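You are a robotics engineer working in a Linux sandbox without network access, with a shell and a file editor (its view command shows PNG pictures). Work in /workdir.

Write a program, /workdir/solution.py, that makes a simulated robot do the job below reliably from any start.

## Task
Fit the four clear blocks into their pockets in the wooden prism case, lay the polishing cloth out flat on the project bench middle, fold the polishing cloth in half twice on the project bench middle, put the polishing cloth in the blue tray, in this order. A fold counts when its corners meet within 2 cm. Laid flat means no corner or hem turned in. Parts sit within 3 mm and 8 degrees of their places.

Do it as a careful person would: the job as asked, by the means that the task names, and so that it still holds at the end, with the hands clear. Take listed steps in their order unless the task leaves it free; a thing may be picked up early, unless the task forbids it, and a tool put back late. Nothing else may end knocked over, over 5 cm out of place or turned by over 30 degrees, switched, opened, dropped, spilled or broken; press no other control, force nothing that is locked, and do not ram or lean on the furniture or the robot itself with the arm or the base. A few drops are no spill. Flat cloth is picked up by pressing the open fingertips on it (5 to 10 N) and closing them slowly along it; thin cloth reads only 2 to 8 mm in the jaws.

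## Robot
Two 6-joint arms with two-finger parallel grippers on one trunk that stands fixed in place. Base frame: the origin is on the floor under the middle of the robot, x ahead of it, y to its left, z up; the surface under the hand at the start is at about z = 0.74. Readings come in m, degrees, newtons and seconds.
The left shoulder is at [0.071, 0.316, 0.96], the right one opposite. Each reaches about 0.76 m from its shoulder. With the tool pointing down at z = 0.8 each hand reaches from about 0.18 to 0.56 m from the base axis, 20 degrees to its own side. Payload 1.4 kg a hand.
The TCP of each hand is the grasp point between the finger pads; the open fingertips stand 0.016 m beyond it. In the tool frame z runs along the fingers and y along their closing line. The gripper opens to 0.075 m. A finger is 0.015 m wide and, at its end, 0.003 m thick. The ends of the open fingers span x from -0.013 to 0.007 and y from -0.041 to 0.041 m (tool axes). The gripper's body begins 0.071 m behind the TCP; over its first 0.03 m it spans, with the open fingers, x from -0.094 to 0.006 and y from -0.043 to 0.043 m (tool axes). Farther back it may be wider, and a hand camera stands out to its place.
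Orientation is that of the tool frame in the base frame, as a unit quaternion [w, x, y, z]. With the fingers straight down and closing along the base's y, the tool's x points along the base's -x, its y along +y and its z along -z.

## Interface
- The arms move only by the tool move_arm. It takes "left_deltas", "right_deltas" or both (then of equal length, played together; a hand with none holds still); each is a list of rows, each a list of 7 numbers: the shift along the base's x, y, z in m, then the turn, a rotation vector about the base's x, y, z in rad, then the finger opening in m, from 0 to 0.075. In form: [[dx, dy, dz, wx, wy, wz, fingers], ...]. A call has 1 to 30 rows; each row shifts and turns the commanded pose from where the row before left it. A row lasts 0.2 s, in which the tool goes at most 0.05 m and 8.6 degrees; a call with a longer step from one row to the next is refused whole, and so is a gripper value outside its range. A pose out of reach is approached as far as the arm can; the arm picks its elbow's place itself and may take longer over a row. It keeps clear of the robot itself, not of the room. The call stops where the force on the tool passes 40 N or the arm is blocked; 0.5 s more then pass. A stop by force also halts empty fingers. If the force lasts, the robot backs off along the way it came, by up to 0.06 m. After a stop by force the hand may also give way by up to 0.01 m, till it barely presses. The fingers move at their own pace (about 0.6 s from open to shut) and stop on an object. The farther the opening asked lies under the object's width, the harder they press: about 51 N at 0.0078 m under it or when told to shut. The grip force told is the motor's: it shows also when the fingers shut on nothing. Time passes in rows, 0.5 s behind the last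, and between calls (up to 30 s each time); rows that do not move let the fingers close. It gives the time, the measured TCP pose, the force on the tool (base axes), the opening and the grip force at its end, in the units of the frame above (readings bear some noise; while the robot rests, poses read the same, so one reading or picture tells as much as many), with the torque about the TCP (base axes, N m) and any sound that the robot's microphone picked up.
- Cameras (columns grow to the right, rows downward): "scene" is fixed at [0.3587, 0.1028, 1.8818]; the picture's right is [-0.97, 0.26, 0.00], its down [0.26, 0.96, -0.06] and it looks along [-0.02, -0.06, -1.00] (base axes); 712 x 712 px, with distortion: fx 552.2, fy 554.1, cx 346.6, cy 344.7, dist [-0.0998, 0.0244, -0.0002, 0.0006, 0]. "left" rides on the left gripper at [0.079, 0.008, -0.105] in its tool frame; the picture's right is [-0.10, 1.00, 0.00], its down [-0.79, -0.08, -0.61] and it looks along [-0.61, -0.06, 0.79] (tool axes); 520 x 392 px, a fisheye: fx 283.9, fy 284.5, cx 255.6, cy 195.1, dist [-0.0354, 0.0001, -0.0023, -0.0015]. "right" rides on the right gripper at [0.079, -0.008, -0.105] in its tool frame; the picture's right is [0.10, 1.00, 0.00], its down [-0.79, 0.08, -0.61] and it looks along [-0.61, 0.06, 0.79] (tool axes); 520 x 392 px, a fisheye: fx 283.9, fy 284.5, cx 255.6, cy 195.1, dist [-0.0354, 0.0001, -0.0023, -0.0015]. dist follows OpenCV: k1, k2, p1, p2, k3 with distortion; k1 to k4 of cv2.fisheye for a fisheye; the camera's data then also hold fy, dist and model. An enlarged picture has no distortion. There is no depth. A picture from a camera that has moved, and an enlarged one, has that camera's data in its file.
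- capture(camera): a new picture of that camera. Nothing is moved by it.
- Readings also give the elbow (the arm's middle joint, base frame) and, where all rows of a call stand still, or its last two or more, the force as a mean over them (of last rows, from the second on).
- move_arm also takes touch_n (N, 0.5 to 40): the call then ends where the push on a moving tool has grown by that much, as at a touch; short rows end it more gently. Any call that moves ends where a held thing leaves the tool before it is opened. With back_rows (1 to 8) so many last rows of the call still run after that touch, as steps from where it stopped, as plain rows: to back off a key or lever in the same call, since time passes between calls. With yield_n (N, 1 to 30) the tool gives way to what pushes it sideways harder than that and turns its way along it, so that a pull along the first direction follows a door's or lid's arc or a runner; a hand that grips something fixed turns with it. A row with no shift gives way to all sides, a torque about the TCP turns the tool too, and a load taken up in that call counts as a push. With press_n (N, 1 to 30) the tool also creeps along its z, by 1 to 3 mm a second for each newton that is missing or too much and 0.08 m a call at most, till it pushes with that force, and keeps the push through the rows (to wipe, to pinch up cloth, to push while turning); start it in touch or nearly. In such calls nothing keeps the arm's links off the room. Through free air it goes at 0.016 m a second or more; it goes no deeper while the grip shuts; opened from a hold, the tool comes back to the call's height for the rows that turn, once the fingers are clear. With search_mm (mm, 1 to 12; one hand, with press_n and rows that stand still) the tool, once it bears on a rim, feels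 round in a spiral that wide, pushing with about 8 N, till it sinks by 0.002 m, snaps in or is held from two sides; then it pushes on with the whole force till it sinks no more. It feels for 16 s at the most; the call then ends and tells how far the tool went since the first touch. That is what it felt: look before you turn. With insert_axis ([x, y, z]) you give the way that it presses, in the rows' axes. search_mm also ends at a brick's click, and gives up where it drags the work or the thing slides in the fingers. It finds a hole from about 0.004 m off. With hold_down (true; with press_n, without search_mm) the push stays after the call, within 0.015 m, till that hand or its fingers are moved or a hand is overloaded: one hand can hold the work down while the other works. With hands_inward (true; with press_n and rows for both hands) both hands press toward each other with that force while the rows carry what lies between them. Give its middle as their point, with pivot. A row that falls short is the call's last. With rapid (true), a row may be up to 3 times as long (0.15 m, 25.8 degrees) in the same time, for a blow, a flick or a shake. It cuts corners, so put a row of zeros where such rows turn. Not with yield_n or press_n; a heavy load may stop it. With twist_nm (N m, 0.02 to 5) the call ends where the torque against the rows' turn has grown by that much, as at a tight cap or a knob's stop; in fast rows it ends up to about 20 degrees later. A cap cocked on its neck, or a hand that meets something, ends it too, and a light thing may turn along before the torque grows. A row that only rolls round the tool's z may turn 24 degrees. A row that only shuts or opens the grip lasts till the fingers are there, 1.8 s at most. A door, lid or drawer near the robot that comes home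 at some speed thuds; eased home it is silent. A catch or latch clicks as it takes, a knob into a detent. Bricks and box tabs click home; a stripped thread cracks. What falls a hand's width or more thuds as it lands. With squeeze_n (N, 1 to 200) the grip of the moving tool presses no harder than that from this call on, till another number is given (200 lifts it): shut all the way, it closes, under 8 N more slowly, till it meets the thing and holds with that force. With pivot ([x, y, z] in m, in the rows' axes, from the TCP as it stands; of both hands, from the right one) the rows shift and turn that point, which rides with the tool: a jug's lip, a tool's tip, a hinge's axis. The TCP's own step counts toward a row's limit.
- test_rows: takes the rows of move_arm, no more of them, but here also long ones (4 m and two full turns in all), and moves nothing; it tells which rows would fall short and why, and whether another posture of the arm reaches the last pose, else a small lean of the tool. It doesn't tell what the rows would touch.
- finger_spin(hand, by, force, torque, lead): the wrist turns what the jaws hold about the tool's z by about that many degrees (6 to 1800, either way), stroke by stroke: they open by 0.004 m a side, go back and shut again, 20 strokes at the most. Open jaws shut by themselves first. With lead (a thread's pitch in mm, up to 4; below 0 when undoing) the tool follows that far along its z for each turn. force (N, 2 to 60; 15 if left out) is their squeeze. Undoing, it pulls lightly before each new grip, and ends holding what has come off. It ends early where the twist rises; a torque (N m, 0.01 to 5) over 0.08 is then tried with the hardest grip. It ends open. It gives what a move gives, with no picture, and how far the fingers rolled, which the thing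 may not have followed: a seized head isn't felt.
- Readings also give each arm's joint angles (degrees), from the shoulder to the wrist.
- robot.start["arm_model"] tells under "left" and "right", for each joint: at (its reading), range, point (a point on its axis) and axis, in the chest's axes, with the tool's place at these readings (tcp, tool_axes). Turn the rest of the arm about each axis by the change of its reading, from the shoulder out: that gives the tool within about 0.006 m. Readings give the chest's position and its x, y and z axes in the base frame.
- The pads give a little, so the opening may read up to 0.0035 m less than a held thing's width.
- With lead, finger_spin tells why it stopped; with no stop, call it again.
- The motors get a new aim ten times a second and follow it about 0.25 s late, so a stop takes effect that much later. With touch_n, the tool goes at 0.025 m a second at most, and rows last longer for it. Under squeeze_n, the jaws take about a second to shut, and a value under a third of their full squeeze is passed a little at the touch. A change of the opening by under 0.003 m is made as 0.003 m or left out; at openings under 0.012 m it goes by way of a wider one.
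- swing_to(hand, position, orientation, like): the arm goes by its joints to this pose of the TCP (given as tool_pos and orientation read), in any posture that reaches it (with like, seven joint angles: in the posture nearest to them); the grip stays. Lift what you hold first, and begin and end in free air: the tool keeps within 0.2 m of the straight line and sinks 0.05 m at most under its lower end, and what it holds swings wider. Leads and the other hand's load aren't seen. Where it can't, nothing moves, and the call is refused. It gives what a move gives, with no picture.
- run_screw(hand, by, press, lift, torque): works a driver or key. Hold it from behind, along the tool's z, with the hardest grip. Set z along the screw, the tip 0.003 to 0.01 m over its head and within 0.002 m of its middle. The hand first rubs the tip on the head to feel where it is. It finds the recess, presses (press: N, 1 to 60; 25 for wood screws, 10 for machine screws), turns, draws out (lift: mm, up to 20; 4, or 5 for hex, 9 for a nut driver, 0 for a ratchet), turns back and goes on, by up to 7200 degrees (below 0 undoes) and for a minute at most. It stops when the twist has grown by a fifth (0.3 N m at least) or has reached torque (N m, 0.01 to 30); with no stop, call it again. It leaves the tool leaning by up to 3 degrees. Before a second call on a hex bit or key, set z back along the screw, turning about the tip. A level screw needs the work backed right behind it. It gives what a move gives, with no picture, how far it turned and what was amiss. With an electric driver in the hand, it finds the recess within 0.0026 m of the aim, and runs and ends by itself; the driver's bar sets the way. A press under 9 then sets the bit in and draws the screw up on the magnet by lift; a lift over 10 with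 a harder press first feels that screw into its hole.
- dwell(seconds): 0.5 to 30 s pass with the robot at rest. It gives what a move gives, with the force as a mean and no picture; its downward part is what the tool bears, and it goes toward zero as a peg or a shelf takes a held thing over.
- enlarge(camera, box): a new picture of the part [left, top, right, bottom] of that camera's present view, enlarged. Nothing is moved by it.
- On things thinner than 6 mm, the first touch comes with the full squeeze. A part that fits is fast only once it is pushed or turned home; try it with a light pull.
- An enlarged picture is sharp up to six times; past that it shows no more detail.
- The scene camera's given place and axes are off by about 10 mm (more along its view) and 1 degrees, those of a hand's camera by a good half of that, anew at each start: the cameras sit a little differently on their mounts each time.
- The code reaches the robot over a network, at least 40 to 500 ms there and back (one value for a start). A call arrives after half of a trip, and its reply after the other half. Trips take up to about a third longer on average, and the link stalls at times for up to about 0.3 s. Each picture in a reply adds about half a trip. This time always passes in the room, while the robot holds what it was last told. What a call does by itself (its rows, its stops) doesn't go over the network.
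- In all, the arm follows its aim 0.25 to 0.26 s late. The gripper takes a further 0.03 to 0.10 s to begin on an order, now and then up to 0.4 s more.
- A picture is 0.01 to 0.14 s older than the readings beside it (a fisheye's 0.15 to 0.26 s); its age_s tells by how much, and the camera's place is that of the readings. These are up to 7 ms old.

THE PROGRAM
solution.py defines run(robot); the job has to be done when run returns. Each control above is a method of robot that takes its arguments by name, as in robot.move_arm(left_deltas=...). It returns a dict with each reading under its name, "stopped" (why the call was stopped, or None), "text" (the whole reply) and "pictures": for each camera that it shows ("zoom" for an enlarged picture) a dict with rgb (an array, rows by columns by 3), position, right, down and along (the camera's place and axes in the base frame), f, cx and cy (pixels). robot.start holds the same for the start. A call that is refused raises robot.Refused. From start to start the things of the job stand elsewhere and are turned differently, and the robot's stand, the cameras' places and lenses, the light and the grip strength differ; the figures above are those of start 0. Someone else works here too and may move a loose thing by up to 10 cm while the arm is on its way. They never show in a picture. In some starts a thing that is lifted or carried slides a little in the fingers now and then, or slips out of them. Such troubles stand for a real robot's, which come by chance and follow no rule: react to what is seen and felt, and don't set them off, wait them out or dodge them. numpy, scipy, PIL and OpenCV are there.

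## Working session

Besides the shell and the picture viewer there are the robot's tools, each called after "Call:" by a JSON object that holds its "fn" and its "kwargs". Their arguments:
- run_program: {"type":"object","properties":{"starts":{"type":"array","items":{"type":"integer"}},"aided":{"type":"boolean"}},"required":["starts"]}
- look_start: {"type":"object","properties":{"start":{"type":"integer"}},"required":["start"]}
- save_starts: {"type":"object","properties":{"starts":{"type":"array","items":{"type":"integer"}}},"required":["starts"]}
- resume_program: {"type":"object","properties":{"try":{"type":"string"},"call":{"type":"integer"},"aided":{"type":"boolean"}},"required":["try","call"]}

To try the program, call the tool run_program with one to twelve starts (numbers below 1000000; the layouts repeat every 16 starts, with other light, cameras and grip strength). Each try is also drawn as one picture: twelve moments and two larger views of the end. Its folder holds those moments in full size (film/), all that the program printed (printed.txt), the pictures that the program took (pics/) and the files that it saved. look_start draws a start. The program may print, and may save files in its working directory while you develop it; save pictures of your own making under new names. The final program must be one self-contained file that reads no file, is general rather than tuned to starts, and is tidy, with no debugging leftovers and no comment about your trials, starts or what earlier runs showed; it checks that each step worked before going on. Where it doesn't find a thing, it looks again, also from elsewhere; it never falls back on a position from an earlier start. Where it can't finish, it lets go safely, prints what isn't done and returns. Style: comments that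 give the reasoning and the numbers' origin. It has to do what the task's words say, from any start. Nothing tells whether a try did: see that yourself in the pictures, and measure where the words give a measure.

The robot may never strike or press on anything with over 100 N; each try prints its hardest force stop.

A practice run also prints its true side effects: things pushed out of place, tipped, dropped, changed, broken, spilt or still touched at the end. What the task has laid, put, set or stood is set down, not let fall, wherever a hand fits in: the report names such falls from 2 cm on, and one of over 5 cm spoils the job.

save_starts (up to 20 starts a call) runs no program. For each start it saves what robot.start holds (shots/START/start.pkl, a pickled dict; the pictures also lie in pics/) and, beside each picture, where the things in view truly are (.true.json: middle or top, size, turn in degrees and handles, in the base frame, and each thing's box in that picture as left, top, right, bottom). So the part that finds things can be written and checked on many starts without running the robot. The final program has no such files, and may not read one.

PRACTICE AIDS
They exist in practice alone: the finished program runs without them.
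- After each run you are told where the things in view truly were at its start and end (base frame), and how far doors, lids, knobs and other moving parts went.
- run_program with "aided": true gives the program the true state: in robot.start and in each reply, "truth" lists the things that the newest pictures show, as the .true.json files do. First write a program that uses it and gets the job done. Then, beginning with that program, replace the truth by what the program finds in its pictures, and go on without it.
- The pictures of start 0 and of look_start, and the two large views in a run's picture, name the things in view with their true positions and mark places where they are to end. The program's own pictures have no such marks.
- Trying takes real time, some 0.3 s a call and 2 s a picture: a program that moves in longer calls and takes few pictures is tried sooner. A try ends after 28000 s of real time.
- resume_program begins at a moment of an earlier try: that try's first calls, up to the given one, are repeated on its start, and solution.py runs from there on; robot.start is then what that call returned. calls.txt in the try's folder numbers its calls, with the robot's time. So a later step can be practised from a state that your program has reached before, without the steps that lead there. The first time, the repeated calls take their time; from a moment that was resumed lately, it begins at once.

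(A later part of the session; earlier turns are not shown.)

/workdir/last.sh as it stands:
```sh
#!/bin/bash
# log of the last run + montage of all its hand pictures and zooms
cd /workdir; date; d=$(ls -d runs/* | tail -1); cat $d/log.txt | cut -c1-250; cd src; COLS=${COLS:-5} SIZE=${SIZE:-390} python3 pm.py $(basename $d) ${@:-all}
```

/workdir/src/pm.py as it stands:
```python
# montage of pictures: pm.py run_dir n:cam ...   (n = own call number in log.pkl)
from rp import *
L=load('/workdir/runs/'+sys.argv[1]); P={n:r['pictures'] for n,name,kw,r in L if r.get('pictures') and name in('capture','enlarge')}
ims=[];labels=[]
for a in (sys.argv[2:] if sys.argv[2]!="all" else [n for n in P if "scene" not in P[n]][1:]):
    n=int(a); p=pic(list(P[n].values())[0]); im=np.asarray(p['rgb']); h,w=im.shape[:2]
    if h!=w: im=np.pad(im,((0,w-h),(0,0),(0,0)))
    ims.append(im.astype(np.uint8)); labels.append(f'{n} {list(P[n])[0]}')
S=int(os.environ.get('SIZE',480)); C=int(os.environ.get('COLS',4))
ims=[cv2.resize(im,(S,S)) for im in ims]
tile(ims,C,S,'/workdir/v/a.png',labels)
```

```bash
cd /workdir; ./last.sh
```

```text
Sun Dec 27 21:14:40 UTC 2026
4 == flat share 0.98 quad [341. 351. 344. 350.] flaw 8 open 0.98 top 0.756 mid [0.458 0.068] d01,23,12,03,02,13 [340. 350. 344. 341. 490. 482.] 
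offset [0.0131 0.0019 0.    ]
 fold 250.2 Lay(middle=array([0.46  , 0.0702, 0.74  ]), heading=1.5707963267948966, way=-1, roll=0.3490658503988659, run=0.22) [(90, 40), (90, -20)]
   strayed 0
   miss [-1.1 -1.4 -2.3 -0.5  0.3 -0.1]
   miss [-1.8 -0.  -0.9  0.1  0.2 -0. ]
   8 right shut [ 0.6 -1.3  0.9 -0.9  0.2 -0.4] F [-0.17 -0.8  12.91] 0.0017 51.1 [90. 39.]
   8 left shut [-3.   2.5  0.7  1.4  1.2  1.2] F [-0.5  -0.42 14.57] 0.0017 50.6 [ 90. -20.]
   up [0.0017, 0.0017]
    10 up [0.0017, 0.0017] [[147, -176, 11], [-168, -171, 1], [-172, 176, 1], [145, 172, 1]] [315. 317. 347. 348. 475. 464.]
    12 hang [0.0017, 0.0017] [[4, -177, 21], [-13, -170, 20], [-12, 173, 18], [-13, 165, 19]] [ 18.   8. 343. 342. 350. 335.]
    14 down [0.0017, 0.0017] [[-160, -178, 3], [-167, -170, 5], [-175, 174, 1], [-167, 168, 1]] [ 11.  10. 344. 346. 352. 338.]
19 == fold1 share 0.50 quad [350. 172. 355. 174.] flaw 6 open 0.5 top 0.756 mid [0.358 0.068] d01,23,12,03,02,13 [ 10.  11. 344. 346. 352. 338.] C [[7, -176, 0], [1, -168, 2], [-8, 176, -2], [1, 169, -2]] 
 shove ['right', 'left'] -85.85294044016537
25 == turned share 0.50 quad [173. 350. 176. 348.] flaw 7 open 0.49 top 0.757 mid [0.428 0.127] d01,23,12,03,02,13 [ 11.  10. 341. 343. 349. 335.] C [[-172, -33, 0], [-165, -25, 3], [171, 34, -1], [166, 25, -1]] 
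 two 0.1 [array([100.,  30.]), array([-80.,  34.])] 0.0525275263493931
   29 right shut [ 1.  -4.4  0.4 -1.1 -0.2 -0.2] F [-0.34 -0.25 16.8 ] 0.0022 38.0
   29 left shut [-3.1 -0.4 -2.3  0.4  0.3  0.1] F [-0.03  0.2  17.38] 0.0088 48.0
    31 up [0.0022, 0.0085] [[-174, 72, 3], [-162, 80, 6], [146, 88, 1], [142, 81, 1]] [ 15.   9. 308. 316. 321. 303.]
    34 reshut [0.0022, 0.0027] [[-168, 80, 3], [-149, 91, 3], [139, 97, 1], [141, 85, 1]] [ 22.  13. 288. 309. 308. 290.]
    36 hang0 [0.0022, 0.0027] [[-12, 91, 40], [-52, 79, 76], [-13, 91, 44], [-3, 82, 36]] [55. 16. 52. 14.  4. 64.]
    38 down [0.0022, 0.0027] [[134, 88, 13], [118, 84, 0], [139, 102, 1], [145, 84, 3]] [21. 19. 28. 15. 19. 27.]
    41 free [0.0261, 0.0257] [498. 141.] [[0, -1, 13], [-16, -5, 0], [5, 12, 1], [10, -6, 3]] [21. 19. 27. 15. 18. 26.] top 0.76
end 41 301.7368574142456
```

```bash
cd /workdir
ls -d runs/046*; cd src; COLS=10 SIZE=200 python3 cm.py 046 0 1 2 7 9 12 2>&1 | tail -3; for s in 1 7 9; do echo start $s; grep -v "miss\|shut\|   up\| tips\|strayed" ../runs/046_start$s/log.txt | cut -c1-170 | head -48; done
```

```text
runs/046_start0
runs/046_start1
runs/046_start12
runs/046_start2
runs/046_start7
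runs/046_start9
start 1
find case [0.4486 0.5615 0.7412] -87.95353823987197 0.8256130790190735
find tray [ 0.3203 -0.1127  0.7415] 79.66627347590172 0.7
find board [0.2629 0.542  0.7352] 87.44637732132328 0.8588957055214724
lane [0.435 0.137] middle 0.20700000000000085 shift -0.10893700547340035 ['case', 'tray', 'board', 'shirt', 'tub']
   tray grip 0.0027 [-0.54 -0.07 -0.02]
find tray [ 0.3216 -0.2208  0.7387] 79.94987384608265 0.8884615384615384
17 == r0 share 0.16 quad [118. 297.  74. 202.] flaw 18 open 0.17 top 0.816 mid [0.34  0.179] d01,23,12,03,02,13 [ 90. 203. 187.  77. 261.  77.] 
 pair 2.14 [array([0.362, 0.038]), array([0.3249, 0.2497])] 12
 laid -1 0.334 [0.0026, 0.0017] [0.001921283218154179, 0.5050080600421668]
39 == r1 share 0.55 quad [435. 360. 316.  54.] flaw 40 open 0.54 top 0.767 mid [0.344 0.147] d01,23,12,03,02,13 [318. 217. 319. 233. 381. 136.] 
 pair 5.67 [array([0.4734, 0.1485]), array([0.302, 0.336])] 41
 laid 1 0.227 [0.002, 0.002] [0.8670595049359888, 0.2939680963223039]
54 == r2 share 0.91 quad [338. 330. 329. 342.] flaw 23 open 0.89 top 0.761 mid [0.465 0.132] d01,23,12,03,02,13 [339. 331. 320. 291. 463. 443.] 
  gaps [[0.63, 0.31], [0.28, 0.31], [0.28, -0.04], [0.63, -0.04]] [21. 28. 20. 21.] 30
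 iron left 0.0 [0.28 0.31] 28
60 == r3 share 0.98 quad [349. 348. 345. 347.] flaw 10 open 0.96 top 0.75 mid [0.429 0.17 ] d01,23,12,03,02,13 [338. 338. 344. 339. 488. 473.] 
  gaps [[0.59, 0.35], [0.24, 0.35], [0.25, -0.0], [0.6, 0.0]] [ 9. 12.  6.  6.] 12
 iron left 0.7 [0.24 0.35] 12
66 == r4 share 0.99 quad [348. 346. 348. 351.] flaw 10 open 0.97 top 0.75 mid [0.388 0.218] d01,23,12,03,02,13 [339. 340. 346. 340. 486. 479.] 
  gaps [[0.21, 0.4], [0.2, 0.05], [0.55, 0.04], [0.56, 0.39]] [10.  5.  4.  9.] 10
 centre [ 0.0049 -0.0166  0.    ] [ 0. -0.  0.]
 fold 6.1 Lay(middle=array([0.42  , 0.2234, 0.74  ]), heading=1.5707963267948966, way=1, roll=0.5235987755982988, run=0.24) [(89, 40), (89, 0)]
    72 up [0.0017, 0.0018] [[166, 168, 7], [160, -178, 6], [-152, -177, 1], [-141, 163, 10]] [346. 340. 312. 307. 469. 455.]
    74 hang [0.0017, 0.0018] [[18, 168, 20], [24, -178, 34], [13, -169, 22], [0, 160, 21]] [346. 329.  19.  20. 337. 339.]
    76 down [0.0017, 0.0018] [[162, 171, 14], [159, -176, 4], [156, -180, 1], [153, 161, 1]] [347. 341.   6.  19. 351. 337.]
82 == fold1 share 0.50 quad [176. 351. 174. 351.] flaw 6 open 0.49 top 0.754 mid [0.511 0.217] d01,23,12,03,02,13 [347. 341.   6.  19. 351. 337.] C [[6, 177, 9], [1, -170
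 shove ['right', 'left'] -84.39156449294565
90 == turned share 0.50 quad [176. 341. 176. 355.] flaw 5 open 0.5 top 0.754 mid [0.436 0.056] d01,23,12,03,02,13 [334. 329.   5.  19. 338. 326.] C [[167, 34, 9], [-159, 
 fold 2.6 Lay(middle=array([0.41  , 0.1534, 0.74  ]), heading=1.5707963267948966, way=1, roll=0.5585053606381855, run=0.24) [(103, 40), (103, -20)]
    97 up [0.0094, 0.0023] [[155, -85, 13], [-149, -90, 4], [-156, -86, 2], [146, -76, 1]] [304. 302.   8.  18. 311. 295.]
102 == turned share 0.49 quad [174. 347. 174. 345.] flaw 8 open 0.5 top 0.754 mid [0.434 0.058] d01,23,12,03,02,13 [332. 334.  12.  17. 342. 324.] C [[166, 38, 8], [-156,
 fold 2.8 Lay(middle=array([0.41  , 0.1534, 0.74  ]), heading=1.5707963267948966, way=1, roll=0.5585053606381855, run=0.24) [(104, 40), (284, 25)]
    109 up [0.0085, 0.0029] [[152, -85, 12], [-146, -81, 5], [-156, -76, 2], [146, -73, 1]] [297. 302.  12.  17. 308. 292.]
114 == turned share 0.49 quad [173. 351. 172. 339.] flaw 10 open 0.49 top 0.755 mid [0.433 0.064] d01,23,12,03,02,13 [332. 336.  12.  17. 342. 326.] C [[167, 32, 7], [-15
 fold 3.0 Lay(middle=array([0.41  , 0.1534, 0.74  ]), heading=1.5707963267948966, way=1, roll=0.5585053606381855, run=0.24) [(103, 40), (283, 25)]
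    121 up [0.0097, 0.0023] [[150, -90, 12], [-152, -59, 6], [-163, -54, 2], [144, -79, 1]] [304. 308.  13.  16. 315. 297.]
126 == turned share 0.48 quad [172. 351. 172. 335.] flaw 12 open 0.48 top 0.756 mid [0.429 0.07 ] d01,23,12,03,02,13 [330. 336.  13.  17. 342. 325.] C [[168, 22, 8], [-15
 fold 3.2 Lay(middle=array([0.41  , 0.1534, 0.74  ]), heading=1.5707963267948966, way=1, roll=0.5585053606381855, run=0.24) [(99, 40), (99, -20)]
  STOP pinch stopped in row 12 (left hand): the held thing left the tool; the commanded pose is now the measured one
    134 up [0.0094, 0.0026] [[149, -87, 12], [-145, -79, 6], [-159, -72, 2], [142, -78, 1]] [294. 301.  16.  16. 308. 287.]
139 == turned share 0.49 quad [173. 353. 173. 332.] flaw 12 open 0.48 top 0.757 mid [0.426 0.074] d01,23,12,03,02,13 [328. 338.  19.  16. 346. 321.] C [[169, 16, 8], [-15
 fold 3.0 Lay(middle=array([0.41  , 0.1534, 0.74  ]), heading=1.5707963267948966, way=1, roll=0.5585053606381855, run=0.24) [(96, 40), (96, -20)]
    146 up [0.0025, 0.0021] [[159, -81, 12], [-125, -97, 5], [-148, -88, 1], [151, -71, 1]] [285. 300.  25.  17. 308. 277.]
    148 hang [0.0026, 0.0021] [[19, -75, 22], [-14, -103, 49], [-16, -86, 17], [-5, -74, 23]] [51. 17. 36. 24. 37. 40.]
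    150 down [0.0026, 0.0021] [[160, -84, 17], [108, -97, 1], [158, -94, 1], [158, -82, 2]] [57. 12. 50. 15. 19. 52.]
156 == fold2 share 0.28 quad [194. 190. 176. 179.] flaw 13 open 0.28 top 0.761 mid [0.496 0.064] d01,23,12,03,02,13 [57. 12. 51. 15. 19. 53.] C [[14, 5, 12], [-39, -8, -4
 shove ['left'] 93.44644025402006
163 == shoved share 0.28 quad [180. 194. 192. 176.] flaw 13 open 0.27 top 0.757 mid [0.458 0.13 ] d01,23,12,03,02,13 [56. 12. 51. 12. 17. 53.] C [[-6, 14, 9], [9, -39, -4
start 7
find case [0.5649 0.4926 0.7415] 67.46282702269019 0.861878453038674
find tray [ 0.4194 -0.176   0.74  ] 6.589166220078185 0.8223684210526315
find board [0.3618 0.4404 0.7334] 89.90586892998832 0.6851851851851852
lane [0.443 0.1  ] middle 0.13500000000000079 shift -0.07595357393826675 ['case', 'tray', 'board', 'shirt', 'tub']
   tray grip 0.0028 [0.06 0.16 0.69]
find tray [ 0.4215 -0.2471  0.7405] 6.016287403368396 0.9290322580645162
17 == r0 share 0.16 quad [114. 297.  77. 207.] flaw 19 open 0.17 top 0.817 mid [0.439 0.079] d01,23,12,03,02,13 [ 89. 203. 188.  71. 260.  74.] 
 pair 2.44 [array([ 0.455, -0.064]), array([0.425 , 0.1483])] 11
 laid -1 0.338 [0.002, 0.0014] [0.016176528112396716, 0.610722401274309]
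39 == r1 share 0.49 quad [147. 348. 328. 319.] flaw 51 open 0.48 top 0.77 mid [0.382 0.093] d01,23,12,03,02,13 [219. 213. 309. 188. 322. 100.] 
 pair 4.82 [array([0.477 , 0.1227]), array([0.3511, 0.2725])] 38
  STOP out of reach ['left hand out of reach, approached as far as the arm can: row 10 (row 10: the arm would meet the other arm; short by 0.011 m and 3.0 degrees)', 'rig
 laid 1 0.19 [0.002, 0.0023] [0.859596671164659, 0.3709360798898222]
56 == r2 share 0.83 quad [319. 343. 275. 337.] flaw 13 open 0.81 top 0.763 mid [0.475 0.089] d01,23,12,03,02,13 [214. 330. 346. 339. 398. 465.] 
  gaps [[0.63, 0.31], [0.28, 0.29], [0.3, -0.06], [0.65, -0.04]] [81. 21.  0.  7.] 81
  hem [0.29 0.12] [-0. 20.] 0.041
  hem [0.64 0.14] [ 12. -31.] -0.007
67 == r3 share 0.83 quad [324. 339. 272. 345.] flaw 12 open 0.81 top 0.762 mid [0.49  0.079] d01,23,12,03,02,13 [211. 334. 334. 340. 400. 456.] 
  gaps [[0.64, 0.31], [0.29, 0.28], [0.32, -0.07], [0.67, -0.04]] [80. 19.  2. 17.] 80
  hem [0.31 0.1 ] [-2. 20.] 0.039
  hem [0.66 0.13] [ 26. -31.] 0.023
  STOP pinch stopped in row 14 (right hand): the arm was blocked; the commanded pose is now the measured one
79 == r4 share 0.81 quad [319. 265. 351. 333.] flaw 17 open 0.8 top 0.766 mid [0.494 0.068] d01,23,12,03,02,13 [217. 340. 305. 340. 395. 446.] 
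  gaps [[0.66, 0.3], [0.31, 0.27], [0.34, -0.08], [0.69, -0.05]] [80. 17.  1. 45.] 80
  hem [0.32 0.09] [-2. 16.] 0.029
  hem [0.67 0.12] [ 24. -31.] 0.018
88 == r5 share 0.84 quad [336. 266. 349. 333.] flaw 13 open 0.82 top 0.761 mid [0.499 0.063] d01,23,12,03,02,13 [217. 339. 320. 338. 397. 454.] 
  gaps [[0.66, 0.29], [0.31, 0.26], [0.33, -0.08], [0.68, -0.06]] [79. 21.  1. 28.] 79
  hem [0.32 0.09] [-0. 16.] 0.032
  hem [0.67 0.11] [ 25. -31.] 0.02
97 == r6 share 0.84 quad [332. 340. 270. 347.] flaw 15 open 0.83 top 0.76 mid [0.498 0.062] d01,23,12,03,02,13 [222. 339. 320. 339. 399. 457.] 
  gaps [[0.66, 0.28], [0.31, 0.26], [0.33, -0.09], [0.68, -0.07]] [76. 21.  3. 25.] 76
  hem [0.32 0.09] [ 0. 16.] 0.033
  hem [0.67 0.11] [ 20. -31.] 0.011
  STOP undo stopped in row 3 (left hand): the force on the tool passed its limit at 40 N (the readings are from after the stop); the commanded pose is now the measured on
108 == r7 share 0.85 quad [345. 270. 346. 333.] flaw 16 open 0.83 top 0.762 mid [0.502 0.059] d01,23,12,03,02,13 [217. 339. 326. 338. 400. 454.] 
  gaps [[0.67, 0.28], [0.32, 0.26], [0.33, -0.09], [0.68, -0.07]] [76. 22.  1. 22.] 76
  hem [0.32 0.09] [ 0. 16.] 0.033
  hem [0.67 0.1 ] [ 29. -31.] 0.028
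Traceback (most recent call last):
  File "solution.py", line 2541, in run
    job.put_away(job.fold_twice(job.centre(job.lay_out())))
                                           ~~~~~~~~~~~^^
  File "solution.py", line 2353, in lay_out
    raise Trouble("the cloth won't lie flat")
<run_path>.Trouble: the cloth won't lie flat

end 114 906.435319185257
start 9
find case [0.4358 0.6866 0.7435] -86.47345640186424 0.8571428571428571
find tray [ 0.3007 -0.1237  0.7407] -0.22666339174486522 0.8804347826086957
find board [0.2539 0.5955 0.7364] 90.3606673882806 0.8452380952380952
lane [0.435 0.154] middle 0.2640000000000009 shift -0.06222334148480298 ['case', 'tray', 'board', 'shirt', 'tub']
   tray grip 0.0027 [-0.86 -0.28  0.43]
find tray [ 0.3012 -0.181   0.7403] 0.37406163385900576 0.946524064171123
17 == r0 share 0.16 quad [117. 303.  78. 209.] flaw 24 open 0.17 top 0.815 mid [0.339 0.229] d01,23,12,03,02,13 [ 89. 202. 188.  77. 262.  76.] 
 pair 1.59 [array([0.358, 0.094]), array([0.341, 0.32 ])] 5
  STOP pinch stopped in row 12 (left hand): the held thing left the tool; the commanded pose is now the measured one
 laid -1 0.347 [0.0023, 0.0034] [0.06501330425398123, 0.05374310219506734]
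41 == r1 share 0.44 quad [430. 215. 118. 300.] flaw 51 open 0.44 top 0.769 mid [0.332 0.164] d01,23,12,03,02,13 [248. 213. 299. 202. 339.  98.] 
 pair 4.67 [array([0.2552, 0.004 ]), array([0.4246, 0.1739])] -45
  STOP pinch stopped in row 12 (right hand): the held thing left the tool; the commanded pose is now the measured one
 laid 1 0.26 [0.0025, 0.0019] [0.06501330425398123, 0.8496020962561975]
59 == r2 share 0.89 quad [343. 298. 329. 359.] flaw 16 open 0.88 top 0.761 mid [0.481 0.141] d01,23,12,03,02,13 [347. 275. 286. 325. 420. 446.] 
  gaps [[0.63, 0.31], [0.28, 0.29], [0.3, -0.06], [0.65, -0.04]] [ 2. 12. 47. 36.] 47
  hem [0.29 0.12] [35. 10.] 0.081
  hem [0.64 0.14] [31.  0.] 0.064
 laid 1 0.28 [0.0017, 0.0019] [0.0, 1.0]
75 == r3 share 0.94 quad [337. 332. 347. 341.] flaw 13 open 0.93 top 0.751 mid [0.497 0.133] d01,23,12,03,02,13 [340. 323. 338. 325. 474. 464.] 
  gaps [[0.63, 0.32], [0.28, 0.28], [0.32, -0.06], [0.67, -0.03]] [ 1. 14. 32. 13.] 32
  hem [0.3  0.11] [25.  6.] 0.056
  hem [0.65 0.15] [27. -3.] 0.065
 laid -1 0.275 [0.0019, 0.0017] [0.0, 1.0]
90 == r4 share 0.96 quad [333. 341. 347. 348.] flaw 11 open 0.94 top 0.752 mid [0.43 0.15] d01,23,12,03,02,13 [350. 330. 333. 342. 486. 471.] 
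  gaps [[0.25, 0.34], [0.22, -0.01], [0.57, -0.04], [0.6, 0.31]] [ 3. 22. 13.  4.] 22
 iron right 0.8 [ 0.22 -0.01] 22
96 == r5 share 0.99 quad [347. 343. 347. 351.] flaw 11 open 0.97 top 0.751 mid [0.4   0.125] d01,23,12,03,02,13 [351. 345. 335. 350. 485. 491.] 
  gaps [[0.22, 0.31], [0.2, -0.04], [0.55, -0.06], [0.57, 0.29]] [ 2.  6. 15.  1.] 15
 iron right 3.2 [ 0.55 -0.06] 15
102 == r6 share 0.92 quad [342. 345. 344. 310.] flaw 22 open 0.92 top 0.757 mid [0.435 0.089] d01,23,12,03,02,13 [348. 339. 350. 332. 499. 469.] 
  gaps [[0.26, 0.28], [0.23, -0.07], [0.58, -0.1], [0.61, 0.25]] [ 1. 24.  1.  6.] 40
  hem [0.25 0.1 ] [22. -2.] 0.155
  hem [0.6  0.07] [0. 1.] 0.021
 laid 1 0.275 [0.0017, 0.0019] [1.0, 1.0]
118 == r7 share 0.97 quad [337. 345. 346. 343.] flaw 5 open 0.95 top 0.754 mid [0.469 0.147] d01,23,12,03,02,13 [346. 338. 349. 344. 497. 477.] 
  gaps [[0.28, 0.33], [0.27, -0.02], [0.62, -0.03], [0.63, 0.32]] [ 3. 19.  3.  6.] 19
 iron right 0.1 [ 0.27 -0.02] 19
Traceback (most recent call last):
  File "solution.py", line 2541, in run
    job.put_away(job.fold_twice(job.centre(job.lay_out())))
                                           ~~~~~~~~~~~^^
  File "solution.py", line 2353, in lay_out
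    raise Trouble("the cloth won't lie flat")
<run_path>.Trouble: the cloth won't lie flat

end 122 1052.2204399108887
```

View /workdir/v/a.png

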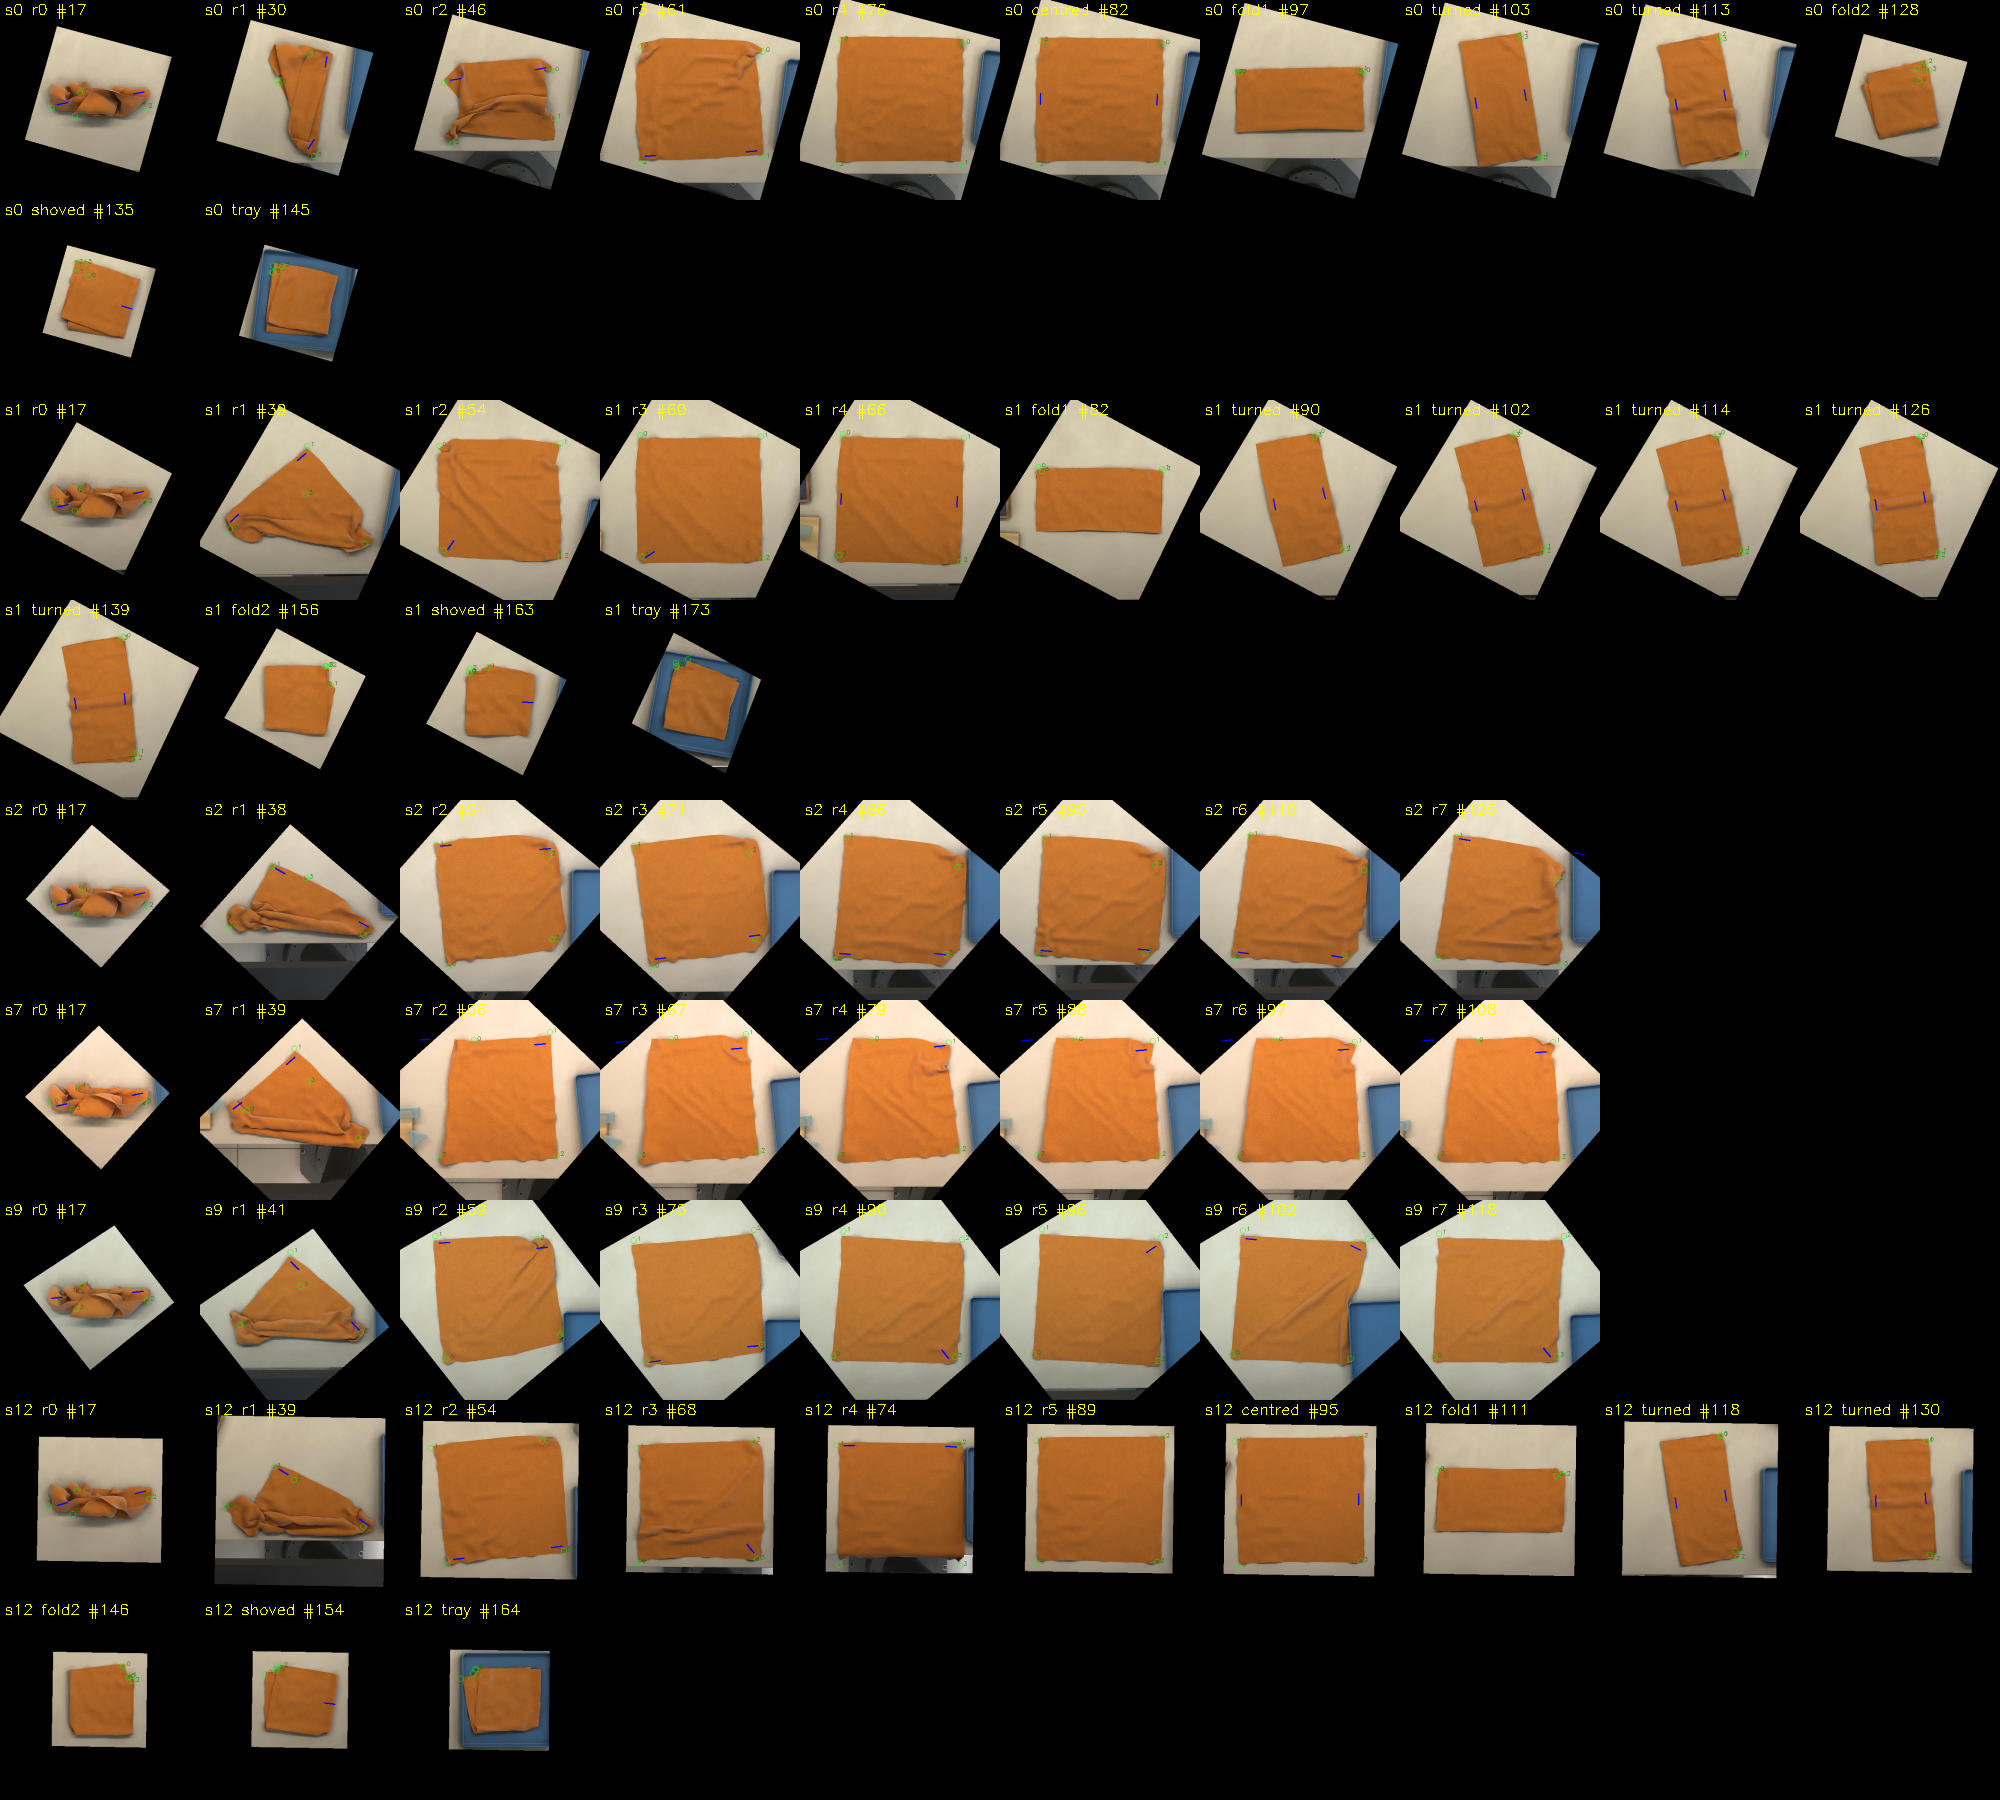

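```bash
cd /workdir; cat src/i_blockjob.py
```

```text
# ---------------------------------------------------------------------------
# Fitting the blocks into the case
# ---------------------------------------------------------------------------

def at_rest(name, T, views):
    """A block that lies within 6 degrees of flat on a face lies flat, on the bench or on the board."""
    normals = np.r_[at_height(BLOCKS[name].normals, 0), [EZ, -EZ]] @ T[:3, :3].T
    lowest = normals[normals[:, 2].argmin()]
    if lowest[2] > -math.cos(6 * DEG):
        return T
    T = pose(turn(np.cross(lowest, -EZ)) @ T[:3, :3], T[:3, 3])
    foot = lowest_of(name, T)
    level = min(BENCH_Z + vec(0, BOARD_HEIGHT), key=lambda z: abs(z - foot - 0.001))
    return fit_shape(BLOCKS[name], raised(T, level - foot), views, (0.002, 0.001, 0.0008), LEVEL)[0]


# The headings, in each block's frame, in which it has a corner or a round side to go first.
LEADS = {"triangle": vec(90, 210, 330) * DEG, "half-round": vec(90, 60, 120, 225, 315) * DEG,
         "oblong": vec(45, 135, 225, 315) * DEG, "round": np.arange(0, 360, 45) * DEG}
DEPTH = CASE.FOAM - CASE.FLOOR


class BlockJob:
    """The case and the blocks stand on the left, where only the left arm reaches."""

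    def __init__(self, place):
        self.place, self.rig, self.room, self.hand = place, place.rig, place.room, place.rig.left
        self.random = np.random.default_rng(0)
        self.loose = {}
        self.case_home = place.pose_of(CASE)[:3, 3]

    # What lies where

    def pocket(self, name):
        """The pose of a block that is seated."""
        return self.place.pose_of(CASE) @ pose(None, (*CASE.POCKETS[name], CASE.FLOOR + BLOCK_HEIGHT / 2))

    def note(self, name, T):
        """Notes where a loose block lies; T is None if that isn't known."""
        CASE.filled.discard(name)
        self.loose.pop(name, None)
        self.room.things.pop(name, None)
        if T is not None:
            self.loose[name], self.room.things[name] = T, (BLOCKS[name], T)

    def note_seated(self, *names):
        """Notes these blocks as seated, and all seated ones as lying where the case is now."""
        CASE.filled.update(names)
        for name in CASE.filled:
            self.loose.pop(name, None)
            self.room.things[name] = BLOCKS[name], self.pocket(name)

    def spots(self, plan):
        """Where loose blocks seem to lie: small patches that are greener than the bench, and not dark."""
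        red, green, _ = plan.logs.transpose(2, 0, 1)
        x, y = plan.xy.transpose(2, 0, 1)
        mask = ((green - red > 0.055) & (green > -0.6) & plan.seen & ~plan.taken
                & (x > self.room.front + 0.002) & (x < self.room.front + 0.53) & (y < self.room.left - 0.015))
        for name in CASE.filled:
            mask &= ~plan.covered(apply(self.pocket(name), at_height(widened(OUTLINES[name], 0.005), 0)))
        spots = []
        for blob in blobs_in(ndimage.binary_opening(mask, iterations=3), 0.00035, plan.step):
            points = plan.xy[blob].astype(np.float32)
            count = int(len(points) * plan.step ** 2 / 0.0029) + 1       # blocks that touch show as one patch
            if count <= 3:
                spots += list(cv2.kmeans(points, count, None, (cv2.TERM_CRITERIA_MAX_ITER, 20, 0), 3, cv2.KMEANS_PP_CENTERS)[2])
        spots = [(np.linalg.norm(spot - self.hand.shoulder[:2]), vec(*spot, plan.z)) for spot in spots]
        return [spot for reach, spot in sorted(spots, key=lambda item: item[0]) if reach < 0.72]

    def close_views(self, spot, radius, distance):
        """Enlarged views of a spot from two sides."""
        poses = (viewpoints_round(self.room, self.hand, spot, (distance,))
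                 or viewpoints_round(self.room, self.hand, spot, (distance + 0.08, distance + 0.16)))
        views = []
        for T in spread_out(self.hand, poses, 2) if poses else []:
            self.place.travel(self.hand, T, OPEN)
            views.append(self.rig.look(self.hand, ball(spot, radius)))
        return views

    def take_stock(self):
        """Finds the loose blocks. Those that still lie where they were need no second look."""
        spots = self.spots(self.place.survey())
        self.note_seated()
        for name, T in list(self.loose.items()):
            others = [spot for spot in spots if np.linalg.norm((spot - T[:3, 3])[:2]) > 0.015]
            if len(others) == len(spots):
                self.note(name, None)
            spots = others
        missing = [name for name in BLOCKS if name not in self.loose and name not in CASE.filled]
        spots = spots[:len(missing) + 1] if missing else []
        log('stock', missing, spots)
        from_above = [self.rig.look(None, ball(spot, 0.09)) for spot in spots]
        seen = []
        for spot, view in zip(spots, from_above):
            views = [view] + self.close_views(spot, 0.05, 0.24)
            levels = (CASE.FLOOR, CASE.FOAM) if self.room.within("case", spot) > 0 else (0, BOARD_HEIGHT)
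            seen.append((views, identify(missing, spot, levels, views, self.random)))
            log(' spot', spot, {n: round(float(s), 2) for n, (s, _) in seen[-1][1].items()})
        shares = np.array([[found[name][0] for name in missing] for _, found in seen]).reshape(len(seen), len(missing))
        for i, j in zip(*linear_sum_assignment(shares, maximize=True)):
            name, (views, found) = missing[j], seen[i]
            T = found[name][1]
            if shares[i, j] > 0.42:
                self.note(name, T if self.room.within("case", T[:3, 3]) > 0 else at_rest(name, T, views))

    def inspect(self, names):
        """Looks from two sides whether these blocks are seated: their tops must be where they belong
        against the case in the same pictures. Gives the names of those that aren't."""
        views = self.close_views(self.place.pose_of(CASE)[:3, 3] + 0.02 * EZ, 0.125, 0.26)
        self.note_seated(*names)
        for i, view in enumerate(views):
            T, share = sight(view, CASE, self.place.pose_of(CASE), 0.11)
            log('  inspect case', round(share, 2), gap(self.place.pose_of(CASE), T) * S6)
            if i == 0 and share > 0.5:
                self.place.enter(CASE, T)
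            view.T = self.place.pose_of(CASE) @ inverse(T) @ view.T
        amiss = []
        for name in names:
            seated = self.pocket(name)
            T, share = fit_shape(BLOCK_TOPS[name], seated, views, (0.004, 0.002, 0.0012, 0.0008), vec(0.001, 0.001, 0.003, 0.05, 0.05, 0.05))
            log('  inspect', name, round(share, 2), gap(seated, T) * S6)
            if share < 0.55 or abs(T[2, 3] - seated[2, 3]) > 0.003 or T[2, 2] < math.cos(7 * DEG):
                amiss.append(name)
                self.note(name, None)
        self.note_seated()
        return amiss

    def refit(self, name, T, view, spreads, strays, axes=np.eye(3)):
        """A block's pose near T in one view, and the share of its edges that were found. The fit keeps
        to `spreads`; where that fails, the block is first sought in the directions `strays`."""
        fit = fit_shape(BLOCKS[name], T, [view], (0.004, 0.003, 0.002, 0.0012, 0.0008), spreads, axes)
        if fit[1] > 0.65:
            return fit
        stages = stages_for([view], T[:3, 3])
        rough = best_pose(name, T[None, :3, :3], T[None, :3, 3], [view], stages, self.random, strays, axes)[0]
        return max(fit, fit_shape(BLOCKS[name], rough, [view], (0.002, 0.0012, 0.0008), spreads, axes), key=lambda fit: fit[1])

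    # Taking and carrying

    def highest_over(self, T):
        """The pose up to 6 cm above T from which the hand can travel, as far as it is in reach."""
        poses = [raised(T, dz) for dz in np.arange(0, 0.061, 0.01)]
        return ([T] + list(itertools.takewhile(self.hand.reaches, poses)))[-1]

    def let_go(self, opening):
        rig, hand = self.rig, self.hand
        rig.set_grip(hand, opening, rows=2)
        clear = shifted(hand.aim, way_out(hand.aim) * 0.04)
        rig.move(hand, clear, self.highest_over(clear), speed=0.1)

    def holds(self, grasp):
        """The pads give, so the opening may read 3.5 mm short of the block."""
        return -0.005 < self.hand.opening - grasp.width < 0.002

    def pick(self, name, move):
        """Takes a block; gives its pose in the tool's frame, or None."""
        rig, hand, block = self.rig, self.hand, self.loose[name]
        self.note(name, None)
        grasp = block @ move.grasp.tool
        hover = shifted(grasp, way_out(grasp) * 0.04)
        self.place.travel(hand, self.highest_over(hover), move.opening)
        rig.move(hand, hover)
        view = rig.look(hand, ball(block[:3, 3], 0.045))
        seen, share = self.refit(name, block, view, vec(0.003, 0.003, 2e-4, 0.01, 0.01, 0.1), vec(1, 1, 0, 0, 0, 1))
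        log(rig.robot.n, 'hover', name, round(share, 2), gap(block, seen) * S6)
        if share < 0.4 or np.linalg.norm(gap(block, seen)[:3]) > 0.008:
            return None         # someone has moved it
        grasp = seen @ move.grasp.tool
        rig.home_in(hand, shifted(grasp, way_out(grasp) * 0.018), grasp)
        log(rig.robot.n, 'down', gap(grasp, hand.at) * S6)
        if np.linalg.norm(gap(grasp, hand.at)[:3]) > 0.006:
            return None
        # The jaws centre the block and turn it square to them; the rest of the error stays.
        miss, y = gap(move.grasp.tool, inverse(seen) @ hand.at), move.grasp.tool[:3, 1]
        held = inverse(nudged(move.grasp.tool, np.r_[miss[:3] - y * (miss[:3] @ y), y * (miss[3:] @ y)]))
        rig.set_grip(hand, move.grasp.width - 0.009, rows=3)
        log(rig.robot.n, 'gripped', hand.opening, move.grasp.width)
        return held if self.holds(move.grasp) else None

    def carry(self, name, held, goal):
        """Takes a held block up, across and down to its pose `goal`, as low as the things on the way allow."""
        hand, start = self.hand, self.hand.aim
        end = goal @ inverse(held)
        points = np.r_[apply(held, BLOCKS[name].corners), finger_points(hand.opening)]

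        def lifted(T, height):
            return raised(T, max(0, height - apply(T, points)[:, 2].min()))

        for height in BENCH_Z + CARRY_HEIGHT + vec(0, 0.012, 0.025, 0.045):
            across = [lifted(T, height) for T in sweep(hand, lifted(start, height), lifted(end, height), 0.13)]
            if all(self.room.clearance(apply(T, points)) > 0.006 and self.room.body_clearance(hand, T) > 0.005 for T in across):
                break
        way = line(start, lifted(start, height), 0.08) + across
        if way[-1][2, 3] > end[2, 3] + 0.001:
            way += line(way[-1], end, 0.08)
        return self.rig.play({hand: eased(start, way)}) is None

    def lay_down(self, name, held, goal):
        """Sets a held block down a little above its goal, so that it isn't pressed into the bench."""
        return self.carry(name, held, raised(goal, 0.002))

    def set_aside(self, name, held):
        """Lays a held block down on a free spot, the way up that it has in the hand."""
        block = self.hand.aim @ held
        for _, spot in Planner(self.room, self.hand, name).free_spots(block[:3, 3]):
            swing = heading(spot - self.hand.shoulder) - heading(block[:3, 3] - self.hand.shoulder)
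            goal = pose(turn(EZ * swing) @ block[:3, :3], spot)
            goal = raised(goal, spot[2] - lowest_of(name, goal))
            if self.hand.reaches(goal @ inverse(held)):
                self.lay_down(name, held, goal)
                return

    # Seating

    def look_at_case(self, name, held):
        """From over the pocket: notes where the case is now, and gives the block's pose in the hand."""
        rig, hand, case = self.rig, self.hand, self.place.pose_of(CASE)
        view = rig.look(hand, ball((hand.at @ held)[:3, 3], 0.05))
        # One view tells depth poorly, so the block is taken to have slid down rather than away.
        seen, share = self.refit(name, hand.at @ held, view, vec(3e-4, 3e-4, 6e-4, 0.04, 0.04, 0.04), vec(0.6, 0.6, 1, 1, 1, 1))
        log(rig.robot.n, 'in hand', round(share, 2), gap(hand.at @ held, seen) * S6)
        rig.robot.note('fit', name=name, T=seen, what='held')
        if share > 0.45:
            held = inverse(hand.at) @ seen
        view = rig.look(hand)
        outline = np.round(view.project(apply(hand.at @ held, BLOCKS[name].corners * 1.1))).astype(np.int32)
        cv2.fillConvexPoly(view.blind, cv2.convexHull(outline), 1)
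        T, share = fit_shape(CASE, case, [view], (0.008, 0.005, 0.003, 0.002, 0.0012), vec(0.02, 0.02, 0.002, 0.005, 0.005, 0.2))
        log(rig.robot.n, 'case', round(share, 2), gap(case, T) * S6)
        if share < 0.5:
            return held, False
        self.place.enter(CASE, T)
        self.note_seated()
        return held, True

    def slide_in(self, name, held, goal, lead):
        """The pockets leave 1 mm of play and the arm is good to 2. So the block comes down tilted and
        4 mm short, with its corner toward `lead` dipping into the pocket, and slides on until the walls
        have guided it home; the light case gives way a little. Says whether the block sank."""
        rig, hand = self.rig, self.hand

        def tool(forward_by, height, tilt=5 * DEG):
            T = pose(turn(np.cross(EZ, lead) * tilt) @ goal[:3, :3], goal[:3, 3])
            T = raised(T, BENCH_Z + CASE.FOAM + height - lowest_of(name, T))
            return shifted(T, lead * (forward_by + math.sin(tilt) * BLOCK_HEIGHT / 2)) @ inverse(held)

        miss = rig.home_in(hand, tool(-0.004, 0.012), tool(-0.004, 0.002))
        log(rig.robot.n, 'low', gap(tool(-0.004, 0.002), hand.at) * S6)
        steps = [tool(-0.004, -0.007), tool(0.007, -0.01), tool(0.003, -DEPTH - 0.004, 0)]
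        rig.move(hand, *(shifted(T, -miss) for T in steps), speed=0.02)
        home = goal @ inverse(held)
        log(rig.robot.n, 'in', gap(home, hand.at) * S6, hand.force, lead)
        if hand.at[2, 3] - home[2, 3] > 0.002:      # it may only be canted: rock it under a light push
            rock = [nudged(raised(hand.aim, -0.006), np.r_[0.004 * along(a), 0.035 * along(a + math.pi / 2) + 0.04 * math.sin(a) * EZ])
                    for a in np.arange(0, 720, 60) * DEG]
            rig.play({hand: rock + [hand.aim] * 2})
            log(rig.robot.n, 'rocked', gap(home, hand.at) * S6, hand.force)
        return hand.at[2, 3] - home[2, 3] < 0.003

    def seat(self, name, move, held):
        """Puts a held block into its pocket; says whether it sank."""
        rig, hand = self.rig, self.hand
        way_round, tried = inverse(self.pocket(name)) @ move.goal, []
        for _ in range(4):
            over = raised(self.pocket(name) @ way_round, CARRY_HEIGHT - CASE.FLOOR)
            if not self.carry(name, held, over) or not self.holds(move.grasp):
                return False
            held, found = self.look_at_case(name, held)
            goal = self.pocket(name) @ way_round
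            drift = self.place.pose_of(CASE)[:3, 3] - self.case_home
            leads = []
            for angle in LEADS[name]:
                lead = goal[:3, :3] @ along(angle)
                tilted = pose(turn(np.cross(EZ, lead) * 5 * DEG) @ goal[:3, :3], goal[:3, 3] + 0.012 * EZ) @ inverse(held)
                slack = spare(hand.joints(tilted))
                if found and slack > 0 and hand.reaches(goal @ inverse(held), margin=0):
                    leads.append((max(0, 1 - slack / (8 * DEG)) + max(0, 1 - self.room.body_clearance(hand, tilted) / 0.01)
                                  + 30 * lead @ drift + tried.count(angle) + 0.4 * (name == "half-round") * (angle != 90 * DEG), angle))
            if not leads:
                break
            tried.append(min(leads)[1])
            if self.slide_in(name, held, goal, goal[:3, :3] @ along(tried[-1])):
                return self.holds(move.grasp)
        if self.holds(move.grasp):
            self.set_aside(name, held)
        return False

    def draw_case_nearer(self):
        """Where a pocket is at the edge of the arm's reach, draws the case 3 cm toward the shoulder:
        with the shut fingers in an empty pocket, or by a block that is seated."""
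        rig, hand, case = self.rig, self.hand, self.place.pose_of(CASE)
        pull = -0.03 * along(heading(case[:3, 3] - hand.shoulder))
        handles = []
        for name in BLOCKS:
            pocket = self.pocket(name)
            # Pulled off its middle, the case also turns.
            turning = 40 * abs(cross2(unit(pull), pocket[:3, 3] - case[:3, 3])) - 20 * unit(pull) @ (pocket[:3, 3] - case[:3, 3])
            if name in CASE.filled:
                planner = Planner(self.room, hand, name)
                handles += [(cost + turning, pocket @ grasp.tool, opening, grasp.width - 0.009, 0.002)
                            for cost, grasp, opening in planner.picks(pocket, [g for g in grasps_for(name) if g.seats])[:1]]
            else:
                for lean in vec(10, 20, 30) * DEG:
                    R = tool_axes(heading(-pull), lean)
                    T = pose(R, pocket[:3, 3] - 0.009 * EZ - R @ vec(0.0025, 0, TIP))
                    handles.append((pose_cost(self.room, hand, T, 0, ("case",)) + turning, T, 0, 0, 0.012))
        cost, T, opening, grip, slack = min(handles, key=lambda handle: handle[0])
        log('draw case', cost, T[:3, 3])
        if cost < math.inf:
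            self.place.travel(hand, self.highest_over(raised(T, 0.04)), opening)
            rig.home_in(hand, raised(T, 0.02), T)
            rig.set_grip(hand, grip, rows=2)
            rig.move(hand, shifted(hand.aim, pull + unit(pull) * slack), speed=0.03)
            rig.move(hand, shifted(hand.aim, -unit(pull) * 0.004))
            self.let_go(opening)
        self.place.survey()
        self.note_seated()

    def hardest_pocket(self):
        """The cost of seating a block in the least handy of the empty pockets."""
        return max(min([cost for cost, _ in Planner(self.room, self.hand, name).seating_grasps(self.pocket(name))], default=math.inf)
                   for name in BLOCKS if name not in CASE.filled)

    def work(self):
        """Goes on until all four blocks are seen to be seated."""
        drawn = 0
        for _ in range(16):
            if len(CASE.filled) == len(BLOCKS) and not self.inspect(list(BLOCKS)):
                return
            if len(self.loose) + len(CASE.filled) < len(BLOCKS):
                self.take_stock()
            sunk = [name for name, T in self.loose.items() if np.linalg.norm(gap(self.pocket(name), T)[:3]) < 0.004]
            if sunk:
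                lying = {name: self.loose[name] for name in sunk}
                for name in self.inspect(sunk):
                    self.note(name, lying[name])
                if len(CASE.filled) == len(BLOCKS):
                    continue
            hardest = self.hardest_pocket()
            log('hardest', hardest)
            if hardest > (1e9 if drawn else 4.2) and drawn < 3:
                drawn += 1
                self.draw_case_nearer()
                continue
            options = [(moves[0], name) for name, T in self.loose.items()
                       for moves in [Planner(self.room, self.hand, name).moves(T, self.pocket(name))] if moves]
            log('options', [(name, round(float(m.cost), 1), m.seats) for m, name in options])
            if not options:
                self.loose.clear()      # look at them anew
                continue
            # A block that lies on the case is in the others' way.
            move, name = min(options, key=lambda option: option[0].cost - 9 * (self.room.within("case", self.loose[option[1]][:3, 3]) > 0))
            held = self.pick(name, move)
            if held is not None and not move.seats:
                self.lay_down(name, held, move.goal)
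            elif held is not None and self.seat(name, move, held):
                self.note_seated(name)
            self.let_go(move.opening if held is None else move.grasp.width + 0.007)
        raise Trouble("these blocks aren't in their pockets: " + ", ".join(BLOCKS.keys() - CASE.filled))
```

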